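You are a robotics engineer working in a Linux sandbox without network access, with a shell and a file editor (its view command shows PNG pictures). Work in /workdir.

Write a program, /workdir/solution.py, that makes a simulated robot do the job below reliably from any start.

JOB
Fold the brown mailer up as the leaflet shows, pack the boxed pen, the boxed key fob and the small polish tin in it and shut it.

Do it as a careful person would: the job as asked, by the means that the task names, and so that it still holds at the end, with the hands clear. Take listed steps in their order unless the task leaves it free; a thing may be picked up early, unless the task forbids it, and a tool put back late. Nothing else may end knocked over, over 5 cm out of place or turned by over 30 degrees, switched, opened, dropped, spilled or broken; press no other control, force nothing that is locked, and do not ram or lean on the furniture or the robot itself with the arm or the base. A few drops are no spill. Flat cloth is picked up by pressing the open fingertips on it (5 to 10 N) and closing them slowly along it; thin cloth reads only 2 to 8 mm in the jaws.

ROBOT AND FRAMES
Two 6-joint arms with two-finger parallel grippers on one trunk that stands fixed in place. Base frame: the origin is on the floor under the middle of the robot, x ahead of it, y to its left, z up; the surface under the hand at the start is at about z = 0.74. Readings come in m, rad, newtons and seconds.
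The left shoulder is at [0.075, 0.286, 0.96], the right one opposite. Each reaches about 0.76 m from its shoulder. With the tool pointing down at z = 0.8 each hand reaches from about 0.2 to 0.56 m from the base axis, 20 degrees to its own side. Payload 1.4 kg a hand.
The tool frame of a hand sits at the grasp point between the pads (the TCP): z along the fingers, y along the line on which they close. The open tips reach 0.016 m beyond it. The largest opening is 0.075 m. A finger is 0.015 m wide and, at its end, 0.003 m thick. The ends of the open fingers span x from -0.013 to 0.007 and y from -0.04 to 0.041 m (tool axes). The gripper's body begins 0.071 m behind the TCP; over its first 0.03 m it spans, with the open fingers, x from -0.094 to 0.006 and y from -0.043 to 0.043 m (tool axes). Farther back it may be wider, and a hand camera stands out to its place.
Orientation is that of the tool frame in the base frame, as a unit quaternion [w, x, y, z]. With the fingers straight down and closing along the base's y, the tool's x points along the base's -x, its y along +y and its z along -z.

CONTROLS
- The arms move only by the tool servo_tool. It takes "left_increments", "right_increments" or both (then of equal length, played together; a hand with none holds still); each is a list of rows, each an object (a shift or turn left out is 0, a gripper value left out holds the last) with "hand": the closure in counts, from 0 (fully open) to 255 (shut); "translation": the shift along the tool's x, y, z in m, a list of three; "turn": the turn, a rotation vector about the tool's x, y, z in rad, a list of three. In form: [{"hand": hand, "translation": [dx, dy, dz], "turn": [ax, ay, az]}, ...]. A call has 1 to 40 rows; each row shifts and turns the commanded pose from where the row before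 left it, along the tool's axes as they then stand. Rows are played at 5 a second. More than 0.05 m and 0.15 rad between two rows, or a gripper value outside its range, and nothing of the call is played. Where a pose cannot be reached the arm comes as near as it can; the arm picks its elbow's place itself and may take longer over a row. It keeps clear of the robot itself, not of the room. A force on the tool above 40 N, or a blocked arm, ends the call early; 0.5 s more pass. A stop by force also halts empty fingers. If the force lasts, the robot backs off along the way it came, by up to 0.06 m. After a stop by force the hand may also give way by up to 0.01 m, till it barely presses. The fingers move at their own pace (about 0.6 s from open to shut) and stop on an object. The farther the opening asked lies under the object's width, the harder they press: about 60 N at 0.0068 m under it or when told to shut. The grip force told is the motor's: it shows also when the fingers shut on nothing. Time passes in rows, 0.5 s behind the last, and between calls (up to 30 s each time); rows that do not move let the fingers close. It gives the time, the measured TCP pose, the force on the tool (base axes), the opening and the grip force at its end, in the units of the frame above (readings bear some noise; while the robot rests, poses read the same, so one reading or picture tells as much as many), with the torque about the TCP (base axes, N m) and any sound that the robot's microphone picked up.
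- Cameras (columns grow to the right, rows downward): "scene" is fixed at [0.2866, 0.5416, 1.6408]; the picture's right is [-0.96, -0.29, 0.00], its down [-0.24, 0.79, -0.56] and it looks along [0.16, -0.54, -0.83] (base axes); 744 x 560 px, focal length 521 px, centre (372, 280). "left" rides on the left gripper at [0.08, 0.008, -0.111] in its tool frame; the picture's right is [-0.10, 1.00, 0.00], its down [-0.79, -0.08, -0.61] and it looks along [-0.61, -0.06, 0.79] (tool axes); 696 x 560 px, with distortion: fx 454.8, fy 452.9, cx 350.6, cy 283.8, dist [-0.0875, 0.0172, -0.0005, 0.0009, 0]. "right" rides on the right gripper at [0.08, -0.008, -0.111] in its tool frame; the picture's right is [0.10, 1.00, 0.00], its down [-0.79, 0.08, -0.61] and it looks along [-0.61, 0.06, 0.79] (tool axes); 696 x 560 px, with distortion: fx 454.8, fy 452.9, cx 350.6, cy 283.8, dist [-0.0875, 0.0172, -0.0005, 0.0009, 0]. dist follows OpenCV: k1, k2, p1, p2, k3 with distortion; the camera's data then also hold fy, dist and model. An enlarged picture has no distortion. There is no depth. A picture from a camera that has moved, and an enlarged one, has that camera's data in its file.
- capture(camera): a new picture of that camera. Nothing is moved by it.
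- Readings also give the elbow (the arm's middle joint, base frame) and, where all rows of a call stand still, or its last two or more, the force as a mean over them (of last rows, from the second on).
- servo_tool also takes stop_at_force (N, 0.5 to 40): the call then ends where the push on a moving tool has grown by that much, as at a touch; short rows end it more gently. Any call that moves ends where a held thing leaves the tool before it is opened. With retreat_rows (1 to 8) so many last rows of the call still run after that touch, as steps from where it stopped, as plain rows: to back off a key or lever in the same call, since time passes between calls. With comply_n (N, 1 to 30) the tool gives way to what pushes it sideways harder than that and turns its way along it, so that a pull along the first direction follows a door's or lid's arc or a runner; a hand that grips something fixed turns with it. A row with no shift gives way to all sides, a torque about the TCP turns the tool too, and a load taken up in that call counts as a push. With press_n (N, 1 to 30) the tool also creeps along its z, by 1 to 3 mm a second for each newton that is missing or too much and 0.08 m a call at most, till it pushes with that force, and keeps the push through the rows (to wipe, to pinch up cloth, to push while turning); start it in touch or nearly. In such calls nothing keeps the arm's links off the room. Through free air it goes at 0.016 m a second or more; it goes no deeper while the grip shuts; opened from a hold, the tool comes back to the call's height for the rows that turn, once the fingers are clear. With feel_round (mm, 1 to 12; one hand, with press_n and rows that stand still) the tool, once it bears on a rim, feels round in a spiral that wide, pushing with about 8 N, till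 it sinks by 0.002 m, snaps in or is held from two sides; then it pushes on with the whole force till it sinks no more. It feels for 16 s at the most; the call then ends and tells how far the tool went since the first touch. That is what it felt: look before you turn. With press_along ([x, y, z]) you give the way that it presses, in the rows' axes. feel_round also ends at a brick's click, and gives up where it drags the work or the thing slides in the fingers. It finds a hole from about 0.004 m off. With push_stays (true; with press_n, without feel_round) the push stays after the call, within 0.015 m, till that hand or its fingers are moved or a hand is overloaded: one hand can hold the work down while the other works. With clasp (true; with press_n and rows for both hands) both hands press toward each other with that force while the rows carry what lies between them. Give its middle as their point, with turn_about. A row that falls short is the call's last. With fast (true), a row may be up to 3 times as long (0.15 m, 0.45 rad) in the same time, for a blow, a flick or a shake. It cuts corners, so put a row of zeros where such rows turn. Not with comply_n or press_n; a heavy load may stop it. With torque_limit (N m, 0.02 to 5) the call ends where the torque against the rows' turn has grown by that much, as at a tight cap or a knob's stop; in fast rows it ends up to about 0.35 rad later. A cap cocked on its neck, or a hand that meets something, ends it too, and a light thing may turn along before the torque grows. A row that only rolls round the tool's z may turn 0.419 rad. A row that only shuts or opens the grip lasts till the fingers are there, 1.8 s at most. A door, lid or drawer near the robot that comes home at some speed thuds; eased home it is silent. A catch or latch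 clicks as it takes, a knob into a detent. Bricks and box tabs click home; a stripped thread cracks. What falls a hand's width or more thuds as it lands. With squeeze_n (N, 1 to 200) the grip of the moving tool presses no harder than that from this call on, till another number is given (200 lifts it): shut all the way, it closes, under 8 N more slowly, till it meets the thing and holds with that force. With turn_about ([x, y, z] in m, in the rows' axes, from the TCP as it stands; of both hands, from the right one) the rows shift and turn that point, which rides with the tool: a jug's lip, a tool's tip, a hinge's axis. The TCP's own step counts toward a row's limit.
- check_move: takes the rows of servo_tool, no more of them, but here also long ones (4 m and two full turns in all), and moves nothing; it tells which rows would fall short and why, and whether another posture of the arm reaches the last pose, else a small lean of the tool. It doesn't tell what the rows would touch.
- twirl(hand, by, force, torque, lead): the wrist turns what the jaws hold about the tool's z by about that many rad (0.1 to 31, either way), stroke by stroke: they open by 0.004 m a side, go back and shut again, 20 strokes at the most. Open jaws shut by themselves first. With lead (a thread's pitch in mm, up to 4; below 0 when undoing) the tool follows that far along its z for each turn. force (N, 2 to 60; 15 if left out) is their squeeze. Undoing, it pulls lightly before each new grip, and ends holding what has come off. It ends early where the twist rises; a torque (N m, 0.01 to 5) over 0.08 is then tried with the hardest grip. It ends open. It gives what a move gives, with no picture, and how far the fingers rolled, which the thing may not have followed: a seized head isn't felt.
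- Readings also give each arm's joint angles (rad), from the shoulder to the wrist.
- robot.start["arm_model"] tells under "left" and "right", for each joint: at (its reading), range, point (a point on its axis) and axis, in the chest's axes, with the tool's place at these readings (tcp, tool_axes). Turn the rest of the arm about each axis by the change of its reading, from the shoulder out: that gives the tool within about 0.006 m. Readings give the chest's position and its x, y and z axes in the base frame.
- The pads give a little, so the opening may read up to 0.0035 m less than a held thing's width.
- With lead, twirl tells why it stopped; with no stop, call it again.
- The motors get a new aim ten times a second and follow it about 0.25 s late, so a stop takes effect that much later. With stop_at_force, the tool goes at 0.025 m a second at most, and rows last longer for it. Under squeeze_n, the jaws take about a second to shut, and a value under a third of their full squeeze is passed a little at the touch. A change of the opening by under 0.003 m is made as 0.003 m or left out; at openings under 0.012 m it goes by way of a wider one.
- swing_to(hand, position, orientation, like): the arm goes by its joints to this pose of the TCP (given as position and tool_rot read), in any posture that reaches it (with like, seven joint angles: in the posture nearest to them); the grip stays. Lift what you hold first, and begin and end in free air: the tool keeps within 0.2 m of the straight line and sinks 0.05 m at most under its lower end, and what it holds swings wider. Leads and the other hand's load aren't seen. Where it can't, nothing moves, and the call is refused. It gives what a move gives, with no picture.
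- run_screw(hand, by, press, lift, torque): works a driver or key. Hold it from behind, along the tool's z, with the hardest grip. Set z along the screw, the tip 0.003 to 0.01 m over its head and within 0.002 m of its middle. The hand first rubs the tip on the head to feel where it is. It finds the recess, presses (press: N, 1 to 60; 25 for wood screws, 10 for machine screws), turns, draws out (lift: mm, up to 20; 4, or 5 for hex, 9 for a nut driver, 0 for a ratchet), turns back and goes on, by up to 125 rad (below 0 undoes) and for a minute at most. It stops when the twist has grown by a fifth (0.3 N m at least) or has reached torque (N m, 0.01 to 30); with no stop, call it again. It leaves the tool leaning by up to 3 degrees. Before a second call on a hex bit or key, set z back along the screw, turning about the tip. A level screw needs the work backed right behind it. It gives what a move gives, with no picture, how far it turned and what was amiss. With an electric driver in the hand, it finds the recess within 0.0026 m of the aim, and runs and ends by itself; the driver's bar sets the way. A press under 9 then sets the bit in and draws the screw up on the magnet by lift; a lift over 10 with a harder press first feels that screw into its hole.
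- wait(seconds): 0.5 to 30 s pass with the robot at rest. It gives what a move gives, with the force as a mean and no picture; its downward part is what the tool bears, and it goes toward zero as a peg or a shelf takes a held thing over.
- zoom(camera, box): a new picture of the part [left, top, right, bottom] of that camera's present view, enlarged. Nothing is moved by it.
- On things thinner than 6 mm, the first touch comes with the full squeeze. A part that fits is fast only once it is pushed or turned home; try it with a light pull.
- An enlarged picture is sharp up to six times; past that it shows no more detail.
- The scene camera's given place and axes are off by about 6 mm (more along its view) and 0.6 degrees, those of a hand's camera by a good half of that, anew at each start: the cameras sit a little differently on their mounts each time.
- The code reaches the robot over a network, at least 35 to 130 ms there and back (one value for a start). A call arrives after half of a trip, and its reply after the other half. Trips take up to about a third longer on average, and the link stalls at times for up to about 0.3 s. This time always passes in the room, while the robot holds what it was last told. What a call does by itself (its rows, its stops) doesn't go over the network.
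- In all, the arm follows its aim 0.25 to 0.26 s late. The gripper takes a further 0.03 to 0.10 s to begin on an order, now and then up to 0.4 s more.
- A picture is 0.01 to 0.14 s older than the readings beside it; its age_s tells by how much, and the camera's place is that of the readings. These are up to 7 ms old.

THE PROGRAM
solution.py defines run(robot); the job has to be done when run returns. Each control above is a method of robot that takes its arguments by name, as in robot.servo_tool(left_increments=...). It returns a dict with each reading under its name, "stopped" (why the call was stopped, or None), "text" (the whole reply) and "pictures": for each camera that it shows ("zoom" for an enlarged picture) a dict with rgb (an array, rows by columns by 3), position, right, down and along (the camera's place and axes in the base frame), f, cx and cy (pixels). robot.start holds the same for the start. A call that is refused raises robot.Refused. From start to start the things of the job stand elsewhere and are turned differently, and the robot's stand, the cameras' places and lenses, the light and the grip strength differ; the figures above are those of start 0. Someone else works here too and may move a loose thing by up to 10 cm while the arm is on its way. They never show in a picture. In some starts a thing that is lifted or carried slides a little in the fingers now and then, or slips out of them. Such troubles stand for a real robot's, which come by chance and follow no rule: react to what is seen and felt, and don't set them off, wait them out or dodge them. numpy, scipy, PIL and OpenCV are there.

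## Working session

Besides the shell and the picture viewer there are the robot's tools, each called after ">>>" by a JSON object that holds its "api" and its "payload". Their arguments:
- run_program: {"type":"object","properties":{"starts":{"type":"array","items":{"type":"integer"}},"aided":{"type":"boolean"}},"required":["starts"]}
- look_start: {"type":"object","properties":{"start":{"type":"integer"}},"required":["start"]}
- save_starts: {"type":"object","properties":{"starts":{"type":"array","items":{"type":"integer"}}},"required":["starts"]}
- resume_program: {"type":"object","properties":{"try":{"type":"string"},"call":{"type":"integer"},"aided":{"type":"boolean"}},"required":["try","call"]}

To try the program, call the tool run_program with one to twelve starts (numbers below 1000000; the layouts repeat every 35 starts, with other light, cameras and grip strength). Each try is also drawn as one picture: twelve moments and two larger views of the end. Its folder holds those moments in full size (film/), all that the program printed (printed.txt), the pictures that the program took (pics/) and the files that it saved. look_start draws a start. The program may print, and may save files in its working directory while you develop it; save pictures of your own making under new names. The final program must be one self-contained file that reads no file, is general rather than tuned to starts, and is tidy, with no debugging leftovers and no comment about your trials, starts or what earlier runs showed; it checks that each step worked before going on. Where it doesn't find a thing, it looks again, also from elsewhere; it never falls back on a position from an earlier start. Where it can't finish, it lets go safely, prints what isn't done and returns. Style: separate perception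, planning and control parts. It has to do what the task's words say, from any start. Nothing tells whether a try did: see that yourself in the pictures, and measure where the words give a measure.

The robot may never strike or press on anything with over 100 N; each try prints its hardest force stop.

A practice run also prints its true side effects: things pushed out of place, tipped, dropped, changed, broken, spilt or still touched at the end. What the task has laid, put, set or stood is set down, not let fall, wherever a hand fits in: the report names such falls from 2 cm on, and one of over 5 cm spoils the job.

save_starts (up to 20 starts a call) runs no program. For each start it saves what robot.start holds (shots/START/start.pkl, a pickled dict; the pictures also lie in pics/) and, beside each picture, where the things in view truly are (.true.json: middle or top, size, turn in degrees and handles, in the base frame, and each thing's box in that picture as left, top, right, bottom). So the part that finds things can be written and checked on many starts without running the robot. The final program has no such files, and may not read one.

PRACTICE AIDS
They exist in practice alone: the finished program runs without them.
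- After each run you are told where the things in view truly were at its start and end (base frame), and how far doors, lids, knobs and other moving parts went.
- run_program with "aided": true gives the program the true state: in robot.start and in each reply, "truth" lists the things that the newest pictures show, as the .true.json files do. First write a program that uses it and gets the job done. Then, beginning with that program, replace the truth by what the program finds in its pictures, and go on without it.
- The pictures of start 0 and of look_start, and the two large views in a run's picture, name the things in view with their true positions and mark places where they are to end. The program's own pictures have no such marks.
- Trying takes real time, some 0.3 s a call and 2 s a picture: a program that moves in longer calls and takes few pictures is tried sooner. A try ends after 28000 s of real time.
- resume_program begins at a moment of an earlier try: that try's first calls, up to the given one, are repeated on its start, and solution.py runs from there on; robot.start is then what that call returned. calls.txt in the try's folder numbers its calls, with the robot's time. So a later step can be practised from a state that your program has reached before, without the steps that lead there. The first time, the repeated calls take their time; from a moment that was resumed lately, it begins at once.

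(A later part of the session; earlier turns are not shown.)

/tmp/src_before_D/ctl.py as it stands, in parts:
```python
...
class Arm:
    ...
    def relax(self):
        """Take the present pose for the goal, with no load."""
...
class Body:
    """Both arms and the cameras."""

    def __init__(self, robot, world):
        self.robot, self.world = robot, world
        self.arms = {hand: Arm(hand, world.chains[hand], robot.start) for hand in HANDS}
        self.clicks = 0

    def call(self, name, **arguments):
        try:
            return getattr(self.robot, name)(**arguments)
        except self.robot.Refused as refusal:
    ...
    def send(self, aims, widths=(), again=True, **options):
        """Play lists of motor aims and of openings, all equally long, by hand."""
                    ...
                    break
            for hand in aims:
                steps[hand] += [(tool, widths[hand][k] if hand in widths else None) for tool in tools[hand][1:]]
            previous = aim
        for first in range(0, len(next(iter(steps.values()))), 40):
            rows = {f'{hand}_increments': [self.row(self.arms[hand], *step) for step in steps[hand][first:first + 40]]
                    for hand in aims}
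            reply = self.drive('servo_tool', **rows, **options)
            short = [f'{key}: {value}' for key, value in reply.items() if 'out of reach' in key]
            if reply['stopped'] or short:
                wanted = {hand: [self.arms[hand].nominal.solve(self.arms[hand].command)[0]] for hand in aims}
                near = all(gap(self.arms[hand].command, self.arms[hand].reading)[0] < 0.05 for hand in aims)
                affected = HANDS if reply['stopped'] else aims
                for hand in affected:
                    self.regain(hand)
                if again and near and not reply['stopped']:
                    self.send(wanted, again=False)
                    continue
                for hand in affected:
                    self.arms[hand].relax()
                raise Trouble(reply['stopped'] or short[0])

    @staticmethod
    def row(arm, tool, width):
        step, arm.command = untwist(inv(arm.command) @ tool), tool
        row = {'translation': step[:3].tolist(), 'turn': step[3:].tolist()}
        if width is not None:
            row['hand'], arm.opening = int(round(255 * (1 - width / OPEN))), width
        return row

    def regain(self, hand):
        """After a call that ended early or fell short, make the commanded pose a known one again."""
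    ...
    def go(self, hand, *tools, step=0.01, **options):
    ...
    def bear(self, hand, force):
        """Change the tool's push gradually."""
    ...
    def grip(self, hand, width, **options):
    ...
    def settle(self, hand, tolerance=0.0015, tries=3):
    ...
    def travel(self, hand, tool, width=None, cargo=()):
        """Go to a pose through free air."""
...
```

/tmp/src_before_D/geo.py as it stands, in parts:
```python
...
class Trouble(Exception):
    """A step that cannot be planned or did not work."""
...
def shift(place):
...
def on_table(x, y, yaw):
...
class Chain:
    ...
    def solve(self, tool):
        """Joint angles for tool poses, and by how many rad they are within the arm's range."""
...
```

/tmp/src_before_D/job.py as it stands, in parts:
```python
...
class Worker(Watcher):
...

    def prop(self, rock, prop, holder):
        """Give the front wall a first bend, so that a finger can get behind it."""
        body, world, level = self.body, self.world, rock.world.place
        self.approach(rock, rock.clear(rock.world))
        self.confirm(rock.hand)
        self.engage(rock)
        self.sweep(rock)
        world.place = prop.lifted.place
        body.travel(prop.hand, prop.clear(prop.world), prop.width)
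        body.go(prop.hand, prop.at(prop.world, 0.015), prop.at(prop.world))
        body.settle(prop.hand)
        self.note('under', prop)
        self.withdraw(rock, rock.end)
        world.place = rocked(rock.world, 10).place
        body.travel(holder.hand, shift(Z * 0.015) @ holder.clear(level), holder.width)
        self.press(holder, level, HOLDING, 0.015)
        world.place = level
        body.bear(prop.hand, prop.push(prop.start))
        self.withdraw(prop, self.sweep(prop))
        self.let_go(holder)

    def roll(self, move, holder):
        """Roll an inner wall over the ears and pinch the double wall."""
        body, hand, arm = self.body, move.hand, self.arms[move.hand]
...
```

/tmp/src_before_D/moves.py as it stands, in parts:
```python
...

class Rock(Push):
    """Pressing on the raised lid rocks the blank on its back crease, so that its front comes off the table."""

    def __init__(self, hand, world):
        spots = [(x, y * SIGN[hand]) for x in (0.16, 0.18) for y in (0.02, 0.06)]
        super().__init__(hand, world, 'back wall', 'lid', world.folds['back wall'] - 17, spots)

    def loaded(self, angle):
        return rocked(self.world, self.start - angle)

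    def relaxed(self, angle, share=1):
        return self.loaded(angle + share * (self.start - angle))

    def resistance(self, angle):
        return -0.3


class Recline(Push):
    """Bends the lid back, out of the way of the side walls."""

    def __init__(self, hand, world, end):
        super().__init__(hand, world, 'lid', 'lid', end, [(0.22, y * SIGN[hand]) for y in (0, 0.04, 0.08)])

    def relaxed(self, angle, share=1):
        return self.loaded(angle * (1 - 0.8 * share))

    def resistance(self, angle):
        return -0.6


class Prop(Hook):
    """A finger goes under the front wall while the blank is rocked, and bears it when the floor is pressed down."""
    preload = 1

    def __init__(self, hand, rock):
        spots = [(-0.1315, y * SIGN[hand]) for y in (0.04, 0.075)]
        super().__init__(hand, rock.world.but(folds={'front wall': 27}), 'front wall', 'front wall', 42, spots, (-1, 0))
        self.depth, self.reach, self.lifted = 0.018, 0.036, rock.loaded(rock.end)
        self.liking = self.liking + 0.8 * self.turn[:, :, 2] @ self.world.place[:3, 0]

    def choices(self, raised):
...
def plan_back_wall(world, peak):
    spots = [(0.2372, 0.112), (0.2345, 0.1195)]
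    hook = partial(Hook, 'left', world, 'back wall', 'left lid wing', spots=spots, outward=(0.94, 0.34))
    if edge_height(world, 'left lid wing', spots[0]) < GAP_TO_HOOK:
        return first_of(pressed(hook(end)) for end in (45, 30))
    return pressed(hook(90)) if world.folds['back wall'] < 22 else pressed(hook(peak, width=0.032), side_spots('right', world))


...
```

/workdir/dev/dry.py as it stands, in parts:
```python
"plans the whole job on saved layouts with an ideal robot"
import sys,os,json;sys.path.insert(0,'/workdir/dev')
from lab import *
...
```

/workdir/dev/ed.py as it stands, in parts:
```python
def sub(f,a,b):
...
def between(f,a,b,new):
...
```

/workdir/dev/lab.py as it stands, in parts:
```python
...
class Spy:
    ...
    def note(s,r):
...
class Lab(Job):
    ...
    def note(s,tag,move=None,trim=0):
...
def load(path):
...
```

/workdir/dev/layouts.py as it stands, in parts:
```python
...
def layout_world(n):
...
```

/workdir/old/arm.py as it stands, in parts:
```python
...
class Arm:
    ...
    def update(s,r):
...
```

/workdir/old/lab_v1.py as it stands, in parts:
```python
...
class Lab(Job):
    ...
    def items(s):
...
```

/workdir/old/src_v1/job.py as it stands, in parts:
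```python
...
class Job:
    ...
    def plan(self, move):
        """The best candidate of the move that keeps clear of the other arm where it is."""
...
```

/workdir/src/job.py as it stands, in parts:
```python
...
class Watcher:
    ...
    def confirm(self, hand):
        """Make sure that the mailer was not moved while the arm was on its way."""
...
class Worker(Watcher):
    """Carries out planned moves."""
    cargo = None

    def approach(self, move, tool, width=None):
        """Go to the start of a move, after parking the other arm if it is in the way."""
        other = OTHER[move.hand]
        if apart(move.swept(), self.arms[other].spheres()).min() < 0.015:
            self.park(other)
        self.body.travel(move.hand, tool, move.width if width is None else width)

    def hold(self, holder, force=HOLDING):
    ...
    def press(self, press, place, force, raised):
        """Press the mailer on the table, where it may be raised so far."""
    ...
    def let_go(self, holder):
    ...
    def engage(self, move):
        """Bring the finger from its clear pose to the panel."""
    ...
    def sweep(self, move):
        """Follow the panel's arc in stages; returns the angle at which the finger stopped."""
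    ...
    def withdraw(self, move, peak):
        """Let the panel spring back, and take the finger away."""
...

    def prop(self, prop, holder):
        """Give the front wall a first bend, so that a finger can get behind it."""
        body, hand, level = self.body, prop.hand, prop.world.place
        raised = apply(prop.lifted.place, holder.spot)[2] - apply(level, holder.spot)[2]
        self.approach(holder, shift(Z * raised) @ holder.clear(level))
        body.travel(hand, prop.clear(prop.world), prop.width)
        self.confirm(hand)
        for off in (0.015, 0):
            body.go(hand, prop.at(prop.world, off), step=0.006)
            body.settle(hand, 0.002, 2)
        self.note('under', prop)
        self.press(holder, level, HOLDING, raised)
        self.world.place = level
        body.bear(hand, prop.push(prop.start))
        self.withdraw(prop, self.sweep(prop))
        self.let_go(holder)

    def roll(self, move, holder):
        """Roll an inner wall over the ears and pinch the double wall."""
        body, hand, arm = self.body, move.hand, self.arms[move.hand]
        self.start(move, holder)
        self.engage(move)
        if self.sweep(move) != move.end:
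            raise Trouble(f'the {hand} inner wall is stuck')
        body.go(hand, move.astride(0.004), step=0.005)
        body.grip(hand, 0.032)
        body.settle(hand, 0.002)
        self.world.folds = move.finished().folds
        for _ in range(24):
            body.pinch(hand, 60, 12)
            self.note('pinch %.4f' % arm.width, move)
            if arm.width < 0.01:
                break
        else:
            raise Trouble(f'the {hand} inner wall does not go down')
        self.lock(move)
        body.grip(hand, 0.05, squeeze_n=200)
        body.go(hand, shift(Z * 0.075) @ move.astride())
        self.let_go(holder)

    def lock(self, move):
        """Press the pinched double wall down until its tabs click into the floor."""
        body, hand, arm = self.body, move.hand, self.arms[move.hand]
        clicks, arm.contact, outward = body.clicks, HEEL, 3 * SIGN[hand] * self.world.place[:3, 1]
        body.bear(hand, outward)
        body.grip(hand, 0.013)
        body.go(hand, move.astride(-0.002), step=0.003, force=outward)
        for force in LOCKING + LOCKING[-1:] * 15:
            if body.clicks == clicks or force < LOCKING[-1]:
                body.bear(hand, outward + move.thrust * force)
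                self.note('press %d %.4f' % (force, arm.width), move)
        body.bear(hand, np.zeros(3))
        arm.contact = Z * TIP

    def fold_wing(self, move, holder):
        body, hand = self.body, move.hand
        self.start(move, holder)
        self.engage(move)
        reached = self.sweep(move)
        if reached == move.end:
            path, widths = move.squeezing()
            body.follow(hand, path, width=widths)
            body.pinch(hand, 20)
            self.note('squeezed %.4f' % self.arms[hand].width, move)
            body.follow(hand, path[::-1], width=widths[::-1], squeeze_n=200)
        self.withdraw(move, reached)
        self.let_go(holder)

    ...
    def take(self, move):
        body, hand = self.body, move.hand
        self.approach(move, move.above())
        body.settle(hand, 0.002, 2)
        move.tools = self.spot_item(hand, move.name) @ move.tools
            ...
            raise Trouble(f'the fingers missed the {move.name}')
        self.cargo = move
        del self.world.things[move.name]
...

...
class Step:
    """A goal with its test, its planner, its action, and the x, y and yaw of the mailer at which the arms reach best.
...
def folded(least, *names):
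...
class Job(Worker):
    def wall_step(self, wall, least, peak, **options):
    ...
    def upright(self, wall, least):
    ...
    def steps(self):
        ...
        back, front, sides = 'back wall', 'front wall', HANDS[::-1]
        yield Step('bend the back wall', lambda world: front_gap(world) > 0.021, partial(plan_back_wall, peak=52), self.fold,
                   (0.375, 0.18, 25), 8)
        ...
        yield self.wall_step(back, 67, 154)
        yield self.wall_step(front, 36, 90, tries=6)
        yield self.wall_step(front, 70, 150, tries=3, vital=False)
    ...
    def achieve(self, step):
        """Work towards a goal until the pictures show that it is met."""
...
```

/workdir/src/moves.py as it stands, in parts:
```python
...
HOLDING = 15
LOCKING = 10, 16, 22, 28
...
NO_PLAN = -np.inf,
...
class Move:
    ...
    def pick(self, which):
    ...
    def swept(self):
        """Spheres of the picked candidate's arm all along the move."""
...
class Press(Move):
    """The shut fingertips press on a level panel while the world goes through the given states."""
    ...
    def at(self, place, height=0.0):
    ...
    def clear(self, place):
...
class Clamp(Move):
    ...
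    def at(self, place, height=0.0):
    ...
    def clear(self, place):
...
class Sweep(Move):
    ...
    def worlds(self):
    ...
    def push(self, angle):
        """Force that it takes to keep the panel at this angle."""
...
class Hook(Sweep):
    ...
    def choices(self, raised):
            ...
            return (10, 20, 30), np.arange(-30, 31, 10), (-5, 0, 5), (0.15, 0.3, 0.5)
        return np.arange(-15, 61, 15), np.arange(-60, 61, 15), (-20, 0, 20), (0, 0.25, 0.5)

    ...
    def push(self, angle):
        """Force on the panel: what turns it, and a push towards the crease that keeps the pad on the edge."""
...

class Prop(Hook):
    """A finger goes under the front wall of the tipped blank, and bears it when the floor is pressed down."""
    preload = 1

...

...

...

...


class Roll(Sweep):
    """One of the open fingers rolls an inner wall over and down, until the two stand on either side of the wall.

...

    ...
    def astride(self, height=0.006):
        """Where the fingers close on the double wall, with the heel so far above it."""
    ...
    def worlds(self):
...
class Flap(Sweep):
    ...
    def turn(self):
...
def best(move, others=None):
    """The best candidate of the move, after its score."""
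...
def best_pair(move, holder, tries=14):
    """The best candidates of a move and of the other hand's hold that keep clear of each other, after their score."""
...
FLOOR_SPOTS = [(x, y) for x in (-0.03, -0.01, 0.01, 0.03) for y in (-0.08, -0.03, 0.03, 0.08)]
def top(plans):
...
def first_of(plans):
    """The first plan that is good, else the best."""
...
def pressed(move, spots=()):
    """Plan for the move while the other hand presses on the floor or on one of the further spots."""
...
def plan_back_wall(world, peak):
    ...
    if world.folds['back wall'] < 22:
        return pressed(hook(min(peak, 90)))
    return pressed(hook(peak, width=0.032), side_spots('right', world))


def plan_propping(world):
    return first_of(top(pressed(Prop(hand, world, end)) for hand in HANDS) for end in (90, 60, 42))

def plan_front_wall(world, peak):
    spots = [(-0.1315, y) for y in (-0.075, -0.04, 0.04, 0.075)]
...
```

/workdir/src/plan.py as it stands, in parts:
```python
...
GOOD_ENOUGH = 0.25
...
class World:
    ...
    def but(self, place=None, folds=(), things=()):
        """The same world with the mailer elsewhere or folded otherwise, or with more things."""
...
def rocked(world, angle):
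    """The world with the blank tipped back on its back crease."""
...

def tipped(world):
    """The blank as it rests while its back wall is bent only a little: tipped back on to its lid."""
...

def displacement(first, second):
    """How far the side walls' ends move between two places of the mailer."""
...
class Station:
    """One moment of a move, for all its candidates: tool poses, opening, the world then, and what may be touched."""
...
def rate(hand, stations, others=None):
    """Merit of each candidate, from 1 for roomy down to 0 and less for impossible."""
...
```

```bash
cd /workdir; for r in 073 074 076 078; do echo == $r; grep -B14 -A6 SOUND runs/${r}_start17/log.txt | cut -c1-150 | head -40; done
```

```text
== 073
start 530 w0.0088 [90.0, 69.2, 110.8] tab v97.04 z3.51 ears 89.6 89.6 walls 86.07717517225 83.59325033107635 F [ 1.3  0.4 -3.8] heel [-28.4 102.4  86.
pinch5 531 w0.0092 [90.0, 69.2, 110.8] tab v97.04 z3.51 ears 89.6 89.6 walls 86.0771752045118 83.59325847978234 F [ 0.1  0.1 -0.2] heel [-28.2 102.1  
f 8 533 w0.0094 [90.0, 69.1, 110.9] tab v97.05 z3.53 ears 89.6 89.6 walls 86.07717552695486 83.59327492240618 F [  0.6   0.4 -11. ] heel [-28.4 101.  
f 16 534 w0.0095 [90.0, 69.2, 110.8] tab v97.04 z3.51 ears 89.6 89.6 walls 85.17795033808784 83.59327417420026 F [ -2.8   0.9 -14.7] heel [-27.6 101.2
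f 24 535 w0.0094 [90.0, 69.6, 110.4] tab v97.03 z3.47 ears 89.6 89.6 walls 86.07711256622402 83.0 F [ -5.7   1.6 -18.9] heel [-29.2 101.8  80.1] tip [
f 32 536 w0.0094 [89.9, 71.4, 108.7] tab v97.08 z3.28 ears 89.6 89.6 walls 85.5430773263705 83.1 F [ -7.7   2.  -24.4] heel [-29.  101.8  78.9] tip [3
CK pressed 536
   SOUND 537 heard: click, click
loose 537 w0.0140 [89.7, 80.2, 99.1] tab v95.83 z2.30 ears 89.5 89.5 walls 86.38569974564834 83.5 F [ -8.2   3.9 -22.3] heel [-29.1 102.   78.3] tip [
pinch 5 538 w0.0094 [89.7, 81.6, 98.7] tab v97.05 z2.13 ears 89.5 89.5 walls 87.73850627653906 85.3 F [ -1.9   1.3 -31.5] heel [-28.3 102.4  78.2] tip
pinch 12 539 w0.0094 [89.7, 81.6, 98.7] tab v97.05 z2.13 ears 89.5 89.5 walls 87.73862335810466 85.3 F [ -1.9   1.2 -31.5] heel [-28.3 102.4  78.2] ti
pinch 25 540 w0.0091 [89.7, 81.6, 98.7] tab v97.05 z2.13 ears 89.5 89.5 walls 87.60619076533719 85.3 F [ -5.6   2.  -24.9] heel [-28.5 102.4  78.1] ti
open 543 w0.0495 [89.6, 81.3, 98.1] tab v95.94 z2.18 ears 89.5 89.5 walls 87.89223932783685 85.7 F [ 0.3 -2.2 -2.9] heel [-32.  106.3  78.3] tip [ 34.
real 36
== 074
  off 462 793s [-0.4  2.9  4.1] F[ 1.1 -0.6 -1.3] k1.0 (0.429 0.165 0.742 y7 t0) FW~82 BW~82 L~7 LFE=89 LBE=81 LOW=44 RFE=90 RBE=90 ROW=90 RWT=49 RIW=
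Tug left front wall 92 z [ 2.6  0.  -9.7] x [-9.7  0.  -2.6] spot [-107.   134.     1.5] f0.00 
  grasp 0.0026 467 803s [-1.2  2.  -2.4] F[-1.1 -0.7  1.5] k1.0 (0.431 0.169 0.745 y5 t2) FW=82 BW~81 L~10 LFE=87 LBE=81 LOW=44 RFE=90 RBE=90 ROW=90 R
  drawn 469 806s [-5.3  2.8 -3.9] F[ 1.4  0.  -9.9] k1.0 (0.434 0.166 0.741 y4 t0) FW=82 BW~83 L~7 LFE=87 LBE=81 LOW=44 RFE=90 RBE=90 ROW=90 RWT=58 RI
  pinch 0.0088 471 809s [13.5 11.8 20. ] F[ 5.1  2.3 -8.2] k2.0 (0.434 0.166 0.741 y4 t0) FW=82 BW~83 L~7 LFE=87 LBE=81 LOW=44 RFE=90 RBE=90 ROW=90 RW
  off 476 813s [-1.2  2.5  1.5] F[ 0.1 -0.2 -1.9] k1.0 (0.433 0.166 0.743 y4 t1) FW~83 BW=82 L~8 LFE=86 LBE=81 LOW=44 RFE=90 RBE=90 ROW=90 RWT=60 RIW=
CK pinched 476
  press 24 0.0090 479 818s [13.7 10.3 13.3] F[  3.7   0.8 -27.3] k2.0 (0.433 0.164 0.744 y5 t1) FW~83 BW=82 L~9 LFE=86 LBE=81 LOW=43 RFE=90 RBE=90 ROW
  loose 480 820s [14.  11.3 13.2] F[  2.5  -1.2 -23.4] k2.0 (0.433 0.164 0.745 y5 t2) FW~83 BW=83 L~9 LFE=86 LBE=81 LOW=42 RFE=90 RBE=90 ROW=90 RWT=65
  again 0.0085 483 824s [2.7 3.9 2.3] F[-0.4 -0.6 -0.3] k2.0 (0.424 0.158 0.742 y5 t0) FW~83 BW=82 L~9 LFE=86 LBE=80 LOW=41 RFE=90 RBE=90 ROW=90 RWT=6
  press 30 0.0085 486 828s [2.9 5.  6.2] F[  7.3   1.2 -30.3] k2.0 (0.424 0.157 0.742 y5 t0) FW~82 BW=82 L~10 LFE=86 LBE=80 LOW=41 RFE=90 RBE=90 ROW=9
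  loose 487 834s [4.2 6.3 5.2] F[  5.8  -0.2 -30.4] k2.0 (0.424 0.157 0.742 y6 t1) FW~83 BW=83 L~9 LFE=86 LBE=80 LOW=41 RFE=90 RBE=90 ROW=90 RWT=72 RI
  again 0.0085 490 839s [1.  4.5 1.8] F[ 0.4 -0.8 -0.8] k2.0 (0.421 0.158 0.742 y5 t0) FW~84 BW=83 L~8 LFE=86 LBE=80 LOW=40 RFE=90 RBE=90 ROW=90 RWT=6
  press 35 0.0085 493 844s [2.3 5.3 6.3] F[ 10.4   2.3 -40.3] k2.0 (0.421 0.158 0.742 y5 t0) FW~84 BW=83 L~8 LFE=86 LBE=80 LOW=40 RFE=90 RBE=90 ROW=90
   SOUND 494 heard: click, click | click, click
  loose 494 845s [2.7 6.3 5.4] F[  7.9   0.3 -38.2] k2.0 (0.421 0.158 0.745 y5 t2) FW~84 BW=84 L~9 LFE=86 LBE=80 LOW=40 RFE=90 RBE=90 ROW=90 RWT=80 RI
CK one 498
NO MOVE
CK fail 498
  File "solution.py", line 9, in run
    m2=j.plan(Roll('left',w.but()));j.m2=m2;j.roll(m2);j.save('pinched2');j.lock(m2)
== 076
  pinch 0.0187 521 886s [ 5.4 -7.8  7. ] F[-0.1  2.8 -0.3] k1.2 (0.451 0.140 0.742 y2 t0) FW~88 BW=87 L~8 LFE=90 LBE=90 LOW=89 LWT=87 LIW=79 RFE=90 RB
  pinch 0.0183 522 888s [ 5.5 -7.6  7.1] F[-0.2  2.8 -0.1] k1.2 (0.451 0.140 0.742 y2 t0) FW~89 BW=87 L~8 LFE=90 LBE=90 LOW=89 LWT=86 LIW=81 RFE=90 RB
  pinch 0.0177 523 889s [ 5.8 -7.5  7.2] F[-0.3  2.8  0. ] k1.2 (0.451 0.140 0.742 y2 t0) FW~89 BW=87 L~8 LFE=90 LBE=90 LOW=89 LWT=84 LIW=83 RFE=90 RB
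  pinch 0.0172 524 891s [ 6.1 -7.4  7.4] F[-0.4  2.8  0. ] k1.2 (0.451 0.140 0.742 y2 t0) FW~88 BW=87 L~8 LFE=90 LBE=90 LOW=89 LWT=82 LIW=86 RFE=90 RB
  pinch 0.0165 525 893s [ 6.3 -7.3  7.5] F[-0.5  2.8  0.1] k1.2 (0.452 0.140 0.742 y2 t0) FW~88 BW=87 L~9 LFE=90 LBE=90 LOW=89 LWT=80 LIW=89 RFE=90 RB
  pinch 0.0156 526 895s [ 6.5 -7.2  7.6] F[-0.7  2.8  0.4] k1.2 (0.452 0.140 0.742 y2 t0) FW~88 BW=87 L~8 LFE=90 LBE=90 LOW=90 LWT=77 LIW=93 RFE=90 RB
CK pinched2 526
  press 24 0.0173 529 899s [11.2 -9.   9. ] F[ -1.4   2.5 -19.5] k1.2 (0.452 0.140 0.741 y2 t0) FW~88 BW=87 L~8 LFE=90 LBE=90 LOW=89 LWT=77 LIW=94 RFE
  loose 530 901s [11.3 -9.   9. ] F[ -1.4   2.5 -19.3] k1.2 (0.452 0.140 0.741 y2 t0) FW~88 BW=87 L~8 LFE=90 LBE=90 LOW=89 LWT=77 LIW=94 RFE=90 RBE=90
  again 0.0118 533 905s [ 6.  -6.2  6. ] F[-1.9  1.5  0. ] k1.2 (0.451 0.140 0.743 y3 t1) FW~88 BW=88 L~8 LFE=90 LBE=90 LOW=90 LWT=70 LIW=106 RFE=90 R
  press 30 0.0120 536 909s [ 6.1 -6.   5.5] F[  3.5   0.9 -28.9] k1.2 (0.451 0.140 0.741 y3 t0) FW~87 BW=88 L~8 LFE=90 LBE=90 LOW=90 LWT=70 LIW=107 RF
  loose 537 911s [ 6.8 -5.9  5.7] F[  2.8   1.  -28.2] k1.2 (0.451 0.140 0.741 y3 t0) FW~87 BW=88 L~8 LFE=90 LBE=90 LOW=90 LWT=71 LIW=106 RFE=90 RBE=9
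  again 0.0088 540 915s [ 1.1 -4.1  3.5] F[ 1.8  0.  -4. ] k1.2 (0.450 0.140 0.742 y4 t0) FW~88 BW=87 L~8 LFE=90 LBE=90 LOW=90 LWT=73 LIW=108 RFE=90 R
  press 35 0.0088 543 919s [ 3.9 -4.7  5.1] F[  7.4   0.  -38.6] k1.2 (0.450 0.140 0.741 y4 t0) FW~87 BW=87 L~8 LFE=90 LBE=90 LOW=90 LWT=74 LIW=106 RF
   SOUND 544 heard: click, click | click, click
   !! 544 stopped stopped in row 1 (left hand): the force on the tool passed its limit at 68 N (the readings are from after the stop); the commanded p
CK fail 545
  File "/workdir/src/ctl.py", line 174, in grip
    self.follow(hand, [arm.goal] * 4, arm.load, width, **options)
    ~~~~~~~~~~~^^^^^^^^^^^^^^^^^^^^^^^^^^^^^^^^^^^^^^^^^^^^^^^^^^
  File "/workdir/src/ctl.py", line 162, in follow
== 078
  astride 518 880s [ 4.9 -0.3  7.4] F[ 1.6  0.3 -3.1] k1.2 (0.450 0.139 0.741 y3 t0) FW=88 BW=87 L=8 LFE=90 LBE~90 LOW=89 LWT=98 LIW~54 RFE=90 RBE=90 
  32 519 882s [ 5.4 -6.1  6.9] F[ 0.5  2.2 -1.3] k1.2 (0.450 0.140 0.742 y3 t0) FW=88 BW=87 L=8 LFE=90 LBE~90 LOW=89 LWT=98 LIW~54 RFE=90 RBE=90 ROW=9
  settled 522 884s [ 5.3 -4.9  5.1] F[ 2.7  4.1 -6.7] k1.2 (0.450 0.140 0.741 y3 t0) FW=88 BW=87 L=8 LFE=90 LBE~90 LOW=89 LWT=98 LIW~54 RFE=90 RBE=90 
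  pinch 0.0189 523 887s [ 6.1 -7.7  5.4] F[ 0.1  3.1 -2.4] k1.2 (0.451 0.142 0.742 y2 t0) FW=88 BW=87 L=8 LFE=90 LBE~90 LOW=89 LWT=86 LIW~54 RFE=90 RB
  pinch 0.0179 524 890s [ 6.4 -7.4  5.6] F[ 0.1  3.1 -2.4] k1.2 (0.451 0.142 0.742 y2 t0) FW=88 BW=87 L=8 LFE=90 LBE~90 LOW=89 LWT=83 LIW~54 RFE=90 RB
  pinch 0.0168 525 893s [ 7.  -7.1  6. ] F[-0.   3.1 -2.3] k1.2 (0.451 0.142 0.742 y2 t0) FW=88 BW=87 L=8 LFE=90 LBE~90 LOW=89 LWT=80 LIW~54 RFE=90 RB
  pinch 0.0151 526 896s [ 7.4 -6.6  6.2] F[-0.3  3.  -2. ] k1.2 (0.452 0.142 0.742 y2 t0) FW=88 BW=87 L=8 LFE=90 LBE~90 LOW=89 LWT=76 LIW~54 RFE=90 RB
  pinch 0.0086 527 899s [ 6.8 -2.1  5.5] F[ 5.2  0.9 -7.2] k1.2 (0.451 0.142 0.741 y2 t0) FW=88 BW=87 L=8 LFE=90 LBE~90 LOW=90 LWT=72 LIW~54 RFE=90 RB
CK pinched2 527
  loose 0.0127 529 902s [6.6 0.9 5. ] F[ 4.9  3.1 -9.1] k1.2 (0.451 0.143 0.742 y2 t0) FW=88 BW=87 L=8 LFE=90 LBE~90 LOW=90 LWT=77 LIW~54 RFE=90 RBE=9
   SOUND 530 heard: click, click | click, click
  down 530 903s [8.2 0.5 9.7] F[ 3.7  3.2 -7.1] k1.2 (0.451 0.143 0.741 y2 t0) FW=88 BW=87 L=8 LFE=90 LBE~90 LOW=90 LWT=80 LIW~54 RFE=90 RBE=90 ROW=90
  press 6 531 904s [9.  0.5 6.8] F[ 0.7  3.8 -7.5] k1.2 (0.451 0.143 0.741 y2 t0) FW=88 BW=88 L=8 LFE=90 LBE~90 LOW=90 LWT=80 LIW~54 RFE=90 RBE=90 ROW
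  end 542 925s  (0.454 0.141 0.741 y4 t0) FW~89 BW~93 LFE=90 LBE~90 LOW=90 LWT=80 LIW=99 RFE~90 RBE~90 ROW~90 RWT~90 RIW~90
CK tray 542
real 89
```

```bash
cd /workdir; grep -h -B6 -A3 '!!' runs/094_start0/log.txt | cut -c1-260 | tail -24; grep -h '!!' runs/09*/log.txt | cut -c1-240 | sed 's/^ *!! [0-9]* //' | sort | uniq -c | sort -rn | head; grep -n "left the\|leaves" runs/094_start0/calls.txt | cut -c1-600 | head -3
```

```text
  stage 168 697 1413s [3.6 5.6 8.3] F[ 0.8  0.3 -3.7] k0.8 FW88 ROW90 RWT59 RIW22
  stage 198 698 1415s [2.3 5.2 1.8] F[-0.2 -0.6 -3.9] k1.2 FW88 BW74 ROW88 RWT46 RIW73
  stage 228 699 1417s [ 4.2 11.9  9.8] F[ 1.  -2.7 -4.9] k1.3 FW88 BW74 ROW89 RWT39 RIW92
  settled 701 1418s [4.1 9.  6.5] F[ 0.9 -3.7 -5.6] k1.7 FW88 ROW89 RWT36 RIW99
  pinch 0.0184 707 1427s [11.4  8.1 13.6] F[ 3.5  0.2 -6.9] k1.7 FW88 BW77 ROW90 RWT45 RIW118
  pinch 0.0082 708 1430s [10.3  4.9 12.7] F[ 2.1  0.6 -5.3] k1.7 FW88 BW79 ROW90 RWT54 RIW124
   !! 712 stopped stopped in row 1 (right hand): the held thing left the tool; the commanded pose is now the measured one
  TROUBLE stopped in row 1 (right hand): the held thing left the tool; the commanded pose is now the measured one 714 1437s 
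   moved 719 mailer [ 1. -8. -1.] yaw+0 tilt0
   moved 720 mailer [-10.  22.   0.] yaw-2 tilt0
      1 stopped stopped in row 7 (right hand): the force on the tool passed its limit at 40 N (the readings are from after the stop); the commanded pose is now the measured one
      1 stopped stopped in row 3 (left hand): the force on the tool passed its limit at 40 N (the readings are from after the stop); the commanded pose is now the measured one
      1 stopped stopped in row 1 (right hand): the held thing left the tool; the commanded pose is now the measured one
      1 right hand out of reach, approached as far as the arm can row 9 (row 9: the arm would meet the robot's body; short by 0.008 m and 0.035 rad)
      1 right hand out of reach, approached as far as the arm can row 9 (row 9: the arm would meet the robot's body; short by 0.004 m and 0.017 rad)
      1 right hand out of reach, approached as far as the arm can row 35 (row 35: the arm would meet the robot's body; short by 0.004 m and 0.07 rad)
      1 right hand out of reach, approached as far as the arm can row 15 (row 15: the arm would meet the robot's body; short by 0.007 m and 0.017 rad)
      1 right hand out of reach, approached as far as the arm can row 1 (row 1: the arm would meet the robot's body; short by 0.011 m and 0.052 rad)
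      1 right hand out of reach, approached as far as the arm can row 1 (row 1: the arm would meet the robot's body; short by 0.01 m and 0.105 rad)
      1 right hand out of reach, approached as far as the arm can row 1 (row 1: the arm would meet the robot's body; short by 0.008 m and 0.017 rad)
```

```bash
cd /workdir; cp -r src /tmp/src_before_E; cat > /tmp/e1.py <<'EOF'
import sys;sys.path.insert(0,'/workdir/dev')
from ed import *
between('src/plan.py','def tipped(world):','def displacement(','')
between('src/moves.py','class Prop(Hook):','class Roll(Sweep):','''class Rock(Push):
    """Pushing the upright lid back opens the back crease a little, and then lifts the blank's front off the table."""
    opening, tipping = 11, 15

    def __init__(self, hand, world):
        end = world.folds['back wall'] - self.opening - self.tipping
        super().__init__(hand, world, 'back wall', 'lid', end, [(0.23, 0), (0.2, 0), (0.23, 0.03 * SIGN[hand])])

    def loaded(self, angle):
        fold = max(angle, self.start - self.opening)
        return rocked(self.world.but(folds={'back wall': fold}), fold - angle)

    def relaxed(self, angle, share=1):
        return self.loaded(angle + share * (self.start - self.opening / 2 - angle))

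    def resistance(self, angle):
        return -0.2


class Prop(Hook):
    """A finger goes under the front wall while the blank is rocked, and bears it when the floor is pressed down."""
    preload, stiffer = 1, 1.6

    def __init__(self, hand, rock, end):
        spots = [(-0.1315, y * SIGN[hand]) for y in (0.04, 0.075)]
        world = rock.relaxed(rock.end).but(folds={'front wall': 22})
        super().__init__(hand, world, 'front wall', 'front wall', end, spots, (-1, 0))
        self.depth, self.reach, self.lifted = 0.018, 0.036, rock.loaded(rock.end)

    def choices(self, raised):
        return (25, 30, 35), np.arange(-30, 31, 10), (-10, 0, 10), (0, 0.25, 0.5)

    def bent(self, angle):
        return 1

    def stations(self):
        return super().stations() + [Station(tools, self.width, self.lifted, self.touch, self.reach)
                                     for tools in (self.at(self.world), self.clear(self.world))]


''')
between('src/moves.py','def plan_propping(world):','def plan_front_wall(','''def plan_propping(rock, end):
    """While one hand rocks the blank, the other props the front wall; the first then presses the floor down."""
    prop = Prop(OTHER[rock.hand], rock, end)
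    prop = prop.pick(rate(prop.hand, prop.stations()[-2:], rock.swept()) > GOOD_ENOUGH)
    score, *moves = best_pair(prop, Press(rock.hand, prop.worlds(), FLOOR_SPOTS))
    return (score, rock, *moves) if moves else NO_PLAN


def plan_rocking(world):
    rocks = [rock for hand in HANDS for rock in best(Rock(hand, world))[1:]]
    return first_of(top([NO_PLAN] + [plan_propping(rock, end) for rock in rocks]) for end in (90, 60, 42))


''')
sub('src/moves.py',"return pressed(hook(min(peak, 90)))","return pressed(hook(90))")
sub('src/moves.py',"""        return np.arange(-15, 61, 15), np.arange(-60, 61, 15), (-20, 0, 20), (0, 0.25, 0.5)""",
"""        steepest = 15 if self.name == 'front wall' and self.end > 100 else 60
        return np.arange(-15, steepest + 1, 15), np.arange(-60, 61, 15), (-20, 0, 20), (0, 0.25, 0.5)""")
between('src/job.py','    def prop(self, prop, holder):','    def roll(self','''    def prop(self, rock, prop, holder):
        """Give the front wall a first bend, so that a finger can get behind it."""
        body, hand, level = self.body, prop.hand, rock.world.place
        self.approach(rock, rock.clear(rock.world))
        self.confirm(rock.hand)
        self.engage(rock)
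        self.sweep(rock)
        self.world.place, self.world.folds = prop.lifted.place, prop.lifted.folds
        body.travel(hand, prop.clear(prop.world), prop.width)
        for off in (0.015, 0):
            body.go(hand, prop.at(prop.world, off), step=0.006)
            body.settle(hand, 0.002, 2)
        self.note('under', prop)
        self.withdraw(rock, rock.end)
        self.world.place = rocked(rock.world, 8).place
        body.travel(holder.hand, shift(Z * 0.015) @ holder.clear(level), holder.width)
        self.press(holder, level, HOLDING, 0.015)
        self.world.place = level
        body.bear(hand, prop.push(prop.start))
        self.withdraw(prop, self.sweep(prop))
        self.let_go(holder)

''')
between('src/job.py',"        yield Step('bend the back wall'","        yield self.wall_step(front, 36","""        yield self.wall_step(back, 25, 90, favourite=(0.375, 0.18, 25), tries=10)
        yield self.wall_step(back, 67, 154)
        yield Step('lift the front wall', folded(6, front), plan_rocking, self.prop, (0.42, 0.17, 15), 5, good=0.4,
                   needs=[self.upright(back, 61)])
""")
between('src/job.py',"    def lock(self, move):","    def fold_wing(",'''    def lock(self, move):
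        """Press the double wall down, and work its tabs to and fro until they click into the floor."""
        body, hand, arm = self.body, move.hand, self.arms[move.hand]
        clicks, arm.contact, outward = body.clicks, HEEL, 3 * SIGN[hand] * self.world.place[:3, 1]
        body.bear(hand, outward)
        body.grip(hand, 0.013)
        body.go(hand, move.astride(-0.002), step=0.003, force=outward)
        for squeeze in (8, 12, 18, 25, 12, 18, 25, 40):
            for force in LOCKING + LOCKING[-1:]:
                if body.clicks == clicks or force < 20:
                    body.bear(hand, outward + move.thrust * force)
                    self.note('press %d %.4f' % (force, arm.width), move)
            for action in (partial(body.pinch, hand, squeeze, 10), partial(body.grip, hand, 0.0135)):
                if body.clicks == clicks:
                    action()
                    self.note('worked %d %.4f' % (squeeze, arm.width), move)
            if body.clicks > clicks:
                break
        body.bear(hand, np.zeros(3))
        arm.contact = Z * TIP

''')
between('src/ctl.py',"            short = [f'{key}","    @staticmethod",'''            short = [f'{key}: {value}' for key, value in reply.items() if 'out of reach' in key]
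            if reply['stopped'] or short:
                self.resume(reply['stopped'], short, HANDS if reply['stopped'] else aims, widths, again)

    def resume(self, stopped, short, hands, gripping, again):
        """Make up for a call that fell short, or that took a yielding wall for a lost load."""
        arms = [self.arms[hand] for hand in hands]
        wanted = {arm.hand: [arm.nominal.solve(arm.command)[0]] for arm in arms}
        near = all(gap(arm.command, arm.reading)[0] < (0.08 if stopped else 0.05) for arm in arms)
        for hand in hands:
            self.regain(hand)
        if again and near and (not stopped or 'held thing' in stopped and not self.laden):
            return self.send(wanted, {hand: [self.arms[hand].opening] for hand in gripping}, again=False)
        for arm in arms:
            arm.relax()
        raise Trouble(stopped or short[0])

''')
sub('src/ctl.py','''    """Both arms and the cameras."""
''','''    """Both arms and the cameras."""
    laden = None
''')
sub('src/job.py','''    """Carries out planned moves."""
    cargo = None
''','''    """Carries out planned moves."""
''')
sub('src/job.py','self.cargo','self.body.laden')
EOF
python3 /tmp/e1.py; grep -n "laden" src/job.py; grep -n "tipped\|front_gap" src/*.py
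python3 - <<'EOF'
import sys;sys.path.insert(0,'/workdir/dev')
from ed import *
between('dev/dry.py',"    def achieve(s,step):","        if 'front wall' in goal and F","""    def achieve(s,step):
        g=s.goal;s.goal=step.goal+(' lift' if step.tries==10 and 'back' in step.goal else '');super().achieve(step);s.goal=g
    def clamp(s,c,*a):
        p=Body.pinch
        def pinch(b,h,*a): p(b,h,*a);b.arms[h].width=b.arms[h].opening=.005
        Body.pinch=pinch;super().clamp(c,*a);Body.pinch=p
    def observe(s):
        w=s.world;F=w.folds;goal=s.goal
        if 'wall lift' in goal and F['back wall']>3: F.update({'back wall':5 if F['back wall']<20 else 29,'lid':0 if F['back wall']<20 else 6,'left lid wing':0})
        if goal=='fold up the back wall' and F['back wall']>60: F.update({'back wall':78,'lid':9,'left lid wing':0})
""")
EOF
cat > /tmp/t1.py <<'EOF'
import sys;sys.path.insert(0,'/workdir/dev')
from lab import *
from layouts import layout_world
w0=layout_world(17).but(folds={'back wall':77,'lid':9});w0.things.pop('leaflet')
for x,y,a in[(.38,.17,5),(.40,.17,5),(.42,.17,5),(.44,.17,5),(.38,.17,20),(.40,.17,20),(.42,.17,20),(.44,.17,20),(.42,.25,10),(.42,.3,10),(.42,.17,-15)]:
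    w=w0.but(on_table(x,y,a*DEG));t=time.time();p=plan_rocking(w)
    print(x,y,a,'%.2f'%p[0],'%.1fs'%(time.time()-t),*[(m.hand,round(getattr(m,'end',0)),(w.place[:3,:3].T@m.turn[:,2]*10).round(0).tolist(),(m.spot*1e3).round()[:2].tolist()) for m in p[1:]])
EOF
python3 /tmp/t1.py
```

```text
442:        self.body.laden = move
457:        self.body.laden, put = None, inv(self.world.place) @ move.put
504:                if self.body.laden and self.body.laden.hand == hand:
505:                    self.body.travel(hand, self.body.laden.above())
506:                    self.body.go(hand, self.body.laden.tools, step=0.005)
507:                if self.world.clearance(arm.spheres()) < 0.015 or self.body.laden:
511:        self.body.laden = None
src/job.py:215:        """Take hold of the mailer; that sets it level if it was tipped."""
src/plan.py:104:    """The world with the blank tipped back on its back crease."""
0.38 0.17 5 0.15 7.7s ('left', 51, [7.0, -5.0, -6.0], [230.0, 0.0]) ('right', 42, [4.0, 1.0, -9.0], [-132.0, -75.0]) ('left', 0, [2.0, -4.0, -9.0], [-30.0, 30.0])
0.4 0.17 5 0.30 10.6s ('left', 51, [7.0, -5.0, -6.0], [230.0, 0.0]) ('right', 60, [5.0, 3.0, -8.0], [-132.0, -75.0]) ('left', 0, [4.0, -4.0, -8.0], [-10.0, 30.0])
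0.42 0.17 5 0.31 6.5s ('left', 51, [7.0, -5.0, -6.0], [230.0, 0.0]) ('right', 90, [6.0, 2.0, -8.0], [-132.0, -75.0]) ('left', 0, [1.0, -6.0, -8.0], [10.0, 30.0])
0.44 0.17 5 0.35 6.2s ('right', 51, [9.0, 5.0, 0.0], [230.0, 0.0]) ('left', 90, [5.0, -3.0, -8.0], [-132.0, 75.0]) ('right', 0, [2.0, 6.0, -8.0], [-30.0, 30.0])
0.38 0.17 20 0.41 8.3s ('left', 51, [7.0, -3.0, -7.0], [230.0, 0.0]) ('right', 60, [6.0, 4.0, -7.0], [-132.0, -75.0]) ('left', 0, [1.0, -6.0, -8.0], [-30.0, -30.0])
0.4 0.17 20 0.36 3.7s ('left', 51, [7.0, -4.0, -6.0], [230.0, 0.0]) ('right', 90, [5.0, 3.0, -9.0], [-132.0, -40.0]) ('left', 0, [1.0, -6.0, -8.0], [-30.0, 30.0])
0.42 0.17 20 0.35 5.6s ('right', 51, [8.0, 6.0, 0.0], [230.0, 0.0]) ('left', 90, [5.0, -3.0, -8.0], [-132.0, 40.0]) ('right', 0, [1.0, 6.0, -8.0], [-30.0, -30.0])
0.44 0.17 20 0.41 5.5s ('left', 51, [7.0, -3.0, -6.0], [230.0, 0.0]) ('right', 90, [6.0, 2.0, -8.0], [-132.0, -40.0]) ('left', 0, [1.0, -6.0, -8.0], [-30.0, 30.0])
0.42 0.25 10 0.39 4.9s ('left', 51, [7.0, 3.0, -6.0], [230.0, 0.0]) ('right', 90, [5.0, 3.0, -8.0], [-132.0, -40.0]) ('left', 0, [2.0, -6.0, -8.0], [-10.0, 30.0])
0.42 0.3 10 0.37 3.3s ('left', 51, [7.0, -3.0, -7.0], [230.0, 0.0]) ('right', 90, [5.0, 5.0, -7.0], [-132.0, -75.0]) ('left', 0, [2.0, -6.0, -8.0], [-10.0, -30.0])
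0.42 0.17 -15 0.34 5.6s ('right', 51, [9.0, 5.0, 0.0], [230.0, 0.0]) ('left', 90, [6.0, 0.0, -8.0], [-132.0, 75.0]) ('right', 0, [1.0, 4.0, -9.0], [10.0, -30.0])
```

```bash
cd /workdir; nproc; sed -i "s/self.prop, (0.42, 0.17, 15), 5, good=0.4,/self.prop, (0.42, 0.17, 15), 5, good=0.25,/; s/self.body.laden/self.body.cargo/g" src/job.py; sed -i 's/laden/cargo/g' src/ctl.py; time python3 dev/dry.py 11 2; for n in 11 2; do grep -v "^  " /tmp/dry$n.txt | cut -c1-120 | awk '/^PLAN/{p=p" "$0;next} /^LOOK/{print p,$2,$3,$4,$5;p="";next} {print}' | sed 's/PLAN //g; s/ the / /g' | tr '\n' ';'; echo; tail -3 /tmp/dry$n.txt | cut -c1-200; done
```

```text
2
 16s (0.365 0.245 -8.0); fold up back wall -inf drag 0.00 51s (0.383 0.205 30.0); fold up back wall 0.95 90s (0.383 0.205 30.0); fold up back wall 0.72 139s (0.383 0.205 30.0); fold up back wall -inf drag 0.00 171s (0.420 0.205 10.0); fold up back wall 0.46 217s (0.420 0.205 10.0); lift front wall 0.31 270s (0.420 0.205 10.0); fold up front wall 0.57 301s (0.420 0.205 10.0); fold in right back ear 0.34 337s (0.420 0.205 10.0); fold in right front ear 0.67 378s (0.420 0.205 10.0); fold in left back ear 0.31 420s (0.420 0.205 10.0); fold in left front ear 0.58 465s (0.420 0.205 10.0); fold up right wall 0.58 499s (0.420 0.205 10.0); fold up right wall 0.38 537s (0.420 0.205 10.0); fold up left wall 1.17 575s (0.420 0.205 10.0); fold up left wall 0.77 617s (0.420 0.205 10.0); fold up back wall 0.65 655s (0.420 0.205 10.0); roll right inner wall over 0.75 713s (0.420 0.205 10.0); bend lid back -inf drag 0.00 744s (0.420 0.205 5.0); bend lid back 0.34 791s (0.420 0.205 5.0); roll left inner wall over 0.96 856s (0.420 0.205 5.0); fold right lid wing 0.72 905s (0.420 0.205 5.0); fold left lid wing -inf drag 0.00 929s (0.408 0.175 20.0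); fold left lid wing 0.31 981s (0.408 0.175 20.0); fold tuck flap 0.39 1027s (0.408 0.175 20.0); pack pen 2.36 1067s (0.408 0.175 20.0); pack fob 0.83 1108s (0.408 0.175 20.0); pack tin 0.62 1146s (0.408 0.175 20.0); shut lid 1.06 1185s (0.408 0.175 20.0);DONE;
    Shut left {'lean': -15.0, 'facing': 1, 'first': 20, 'upright': -10, 'spot': [0.0, 0.0, 0.0], 'liking': 0.215}
LOOK 1185s (0.408 0.175 20.0) FW88 BW88 L90 TF90 LFE88 LBE88 LLWg95 LOW90 LWT90 LIW90 RFE88 RBE88 RLWg95 ROW90 RWT90 RIW90 cpu 78 [ 19.7   4.5 102.7] [ 43.6 -12.8 108.3]
DONE
 15s (0.329 0.157 19.0); fold up back wall 1.26 55s (0.329 0.157 19.0); fold up back wall 0.66 97s (0.329 0.157 19.0); fold up back wall -inf drag 0.00 135s (0.408 0.175 10.0); fold up back wall 0.38 189s (0.408 0.175 10.0); lift front wall 0.35 241s (0.408 0.175 10.0); fold up front wall 0.61 272s (0.408 0.175 10.0); fold in right back ear 0.26 drag 0.00 309s (0.408 0.175 0.0); fold in right back ear 0.54 347s (0.408 0.175 0.0); fold in right front ear 0.68 391s (0.408 0.175 0.0); fold in left back ear 0.16 drag 0.00 424s (0.408 0.175 10.0); fold in left back ear 0.38 468s (0.408 0.175 10.0); fold in left front ear 0.51 513s (0.408 0.175 10.0); fold up right wall 0.91 546s (0.408 0.175 10.0); fold up right wall 0.43 582s (0.408 0.175 10.0); fold up left wall 1.23 620s (0.408 0.175 10.0); fold up left wall 0.66 661s (0.408 0.175 10.0); fold up back wall 0.67 702s (0.408 0.175 10.0); roll right inner wall over 0.69 760s (0.408 0.175 10.0); bend lid back -inf drag 0.00 792s (0.420 0.205 5.0); bend lid back 0.34 839s (0.420 0.205 5.0); roll left inner wall over 0.96 904s (0.420 0.205 5.0); fold right lid wing 0.72 952s (0.420 0.205 5.0); fold left lid wing -inf drag 0.00 976s (0.408 0.175 20.0); fold left lid wing 0.31 1031s (0.408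 0.175 20.0); fold tuck flap 0.39 1078s (0.408 0.175 20.0); pack pen 2.35 1121s (0.408 0.175 20.0); pack fob 0.83 1150s (0.408 0.175 20.0); pack tin 0.62 1188s (0.408 0.175 20.0); shut lid 1.06 1228s (0.408 0.175 20.0);DONE;
    Shut left {'lean': -15.0, 'facing': 1, 'first': 20, 'upright': -10, 'spot': [0.0, 0.0, 0.0], 'liking': 0.215}
LOOK 1228s (0.408 0.175 20.0) FW88 BW88 L90 TF90 LFE88 LBE88 LLWg95 LOW90 LWT90 LIW90 RFE88 RBE88 RLWg95 ROW90 RWT90 RIW90 cpu 114 [ 19.7   4.5 102.7] [ 43.6 -12.8 108.3]
DONE
real	2m18.743s
user	2m53.272s
sys	0m20.056s
```

```bash
cd /workdir; ./snap.sh "    j=Lab(robot);j.begin();j.work()"; (nice -n 19 python3 dev/dry.py 3 4 18 20 6 7 8 12 22 1 10 21 >/dev/null 2>&1 &)
```

```text
ok /workdir/snap/01004439
```

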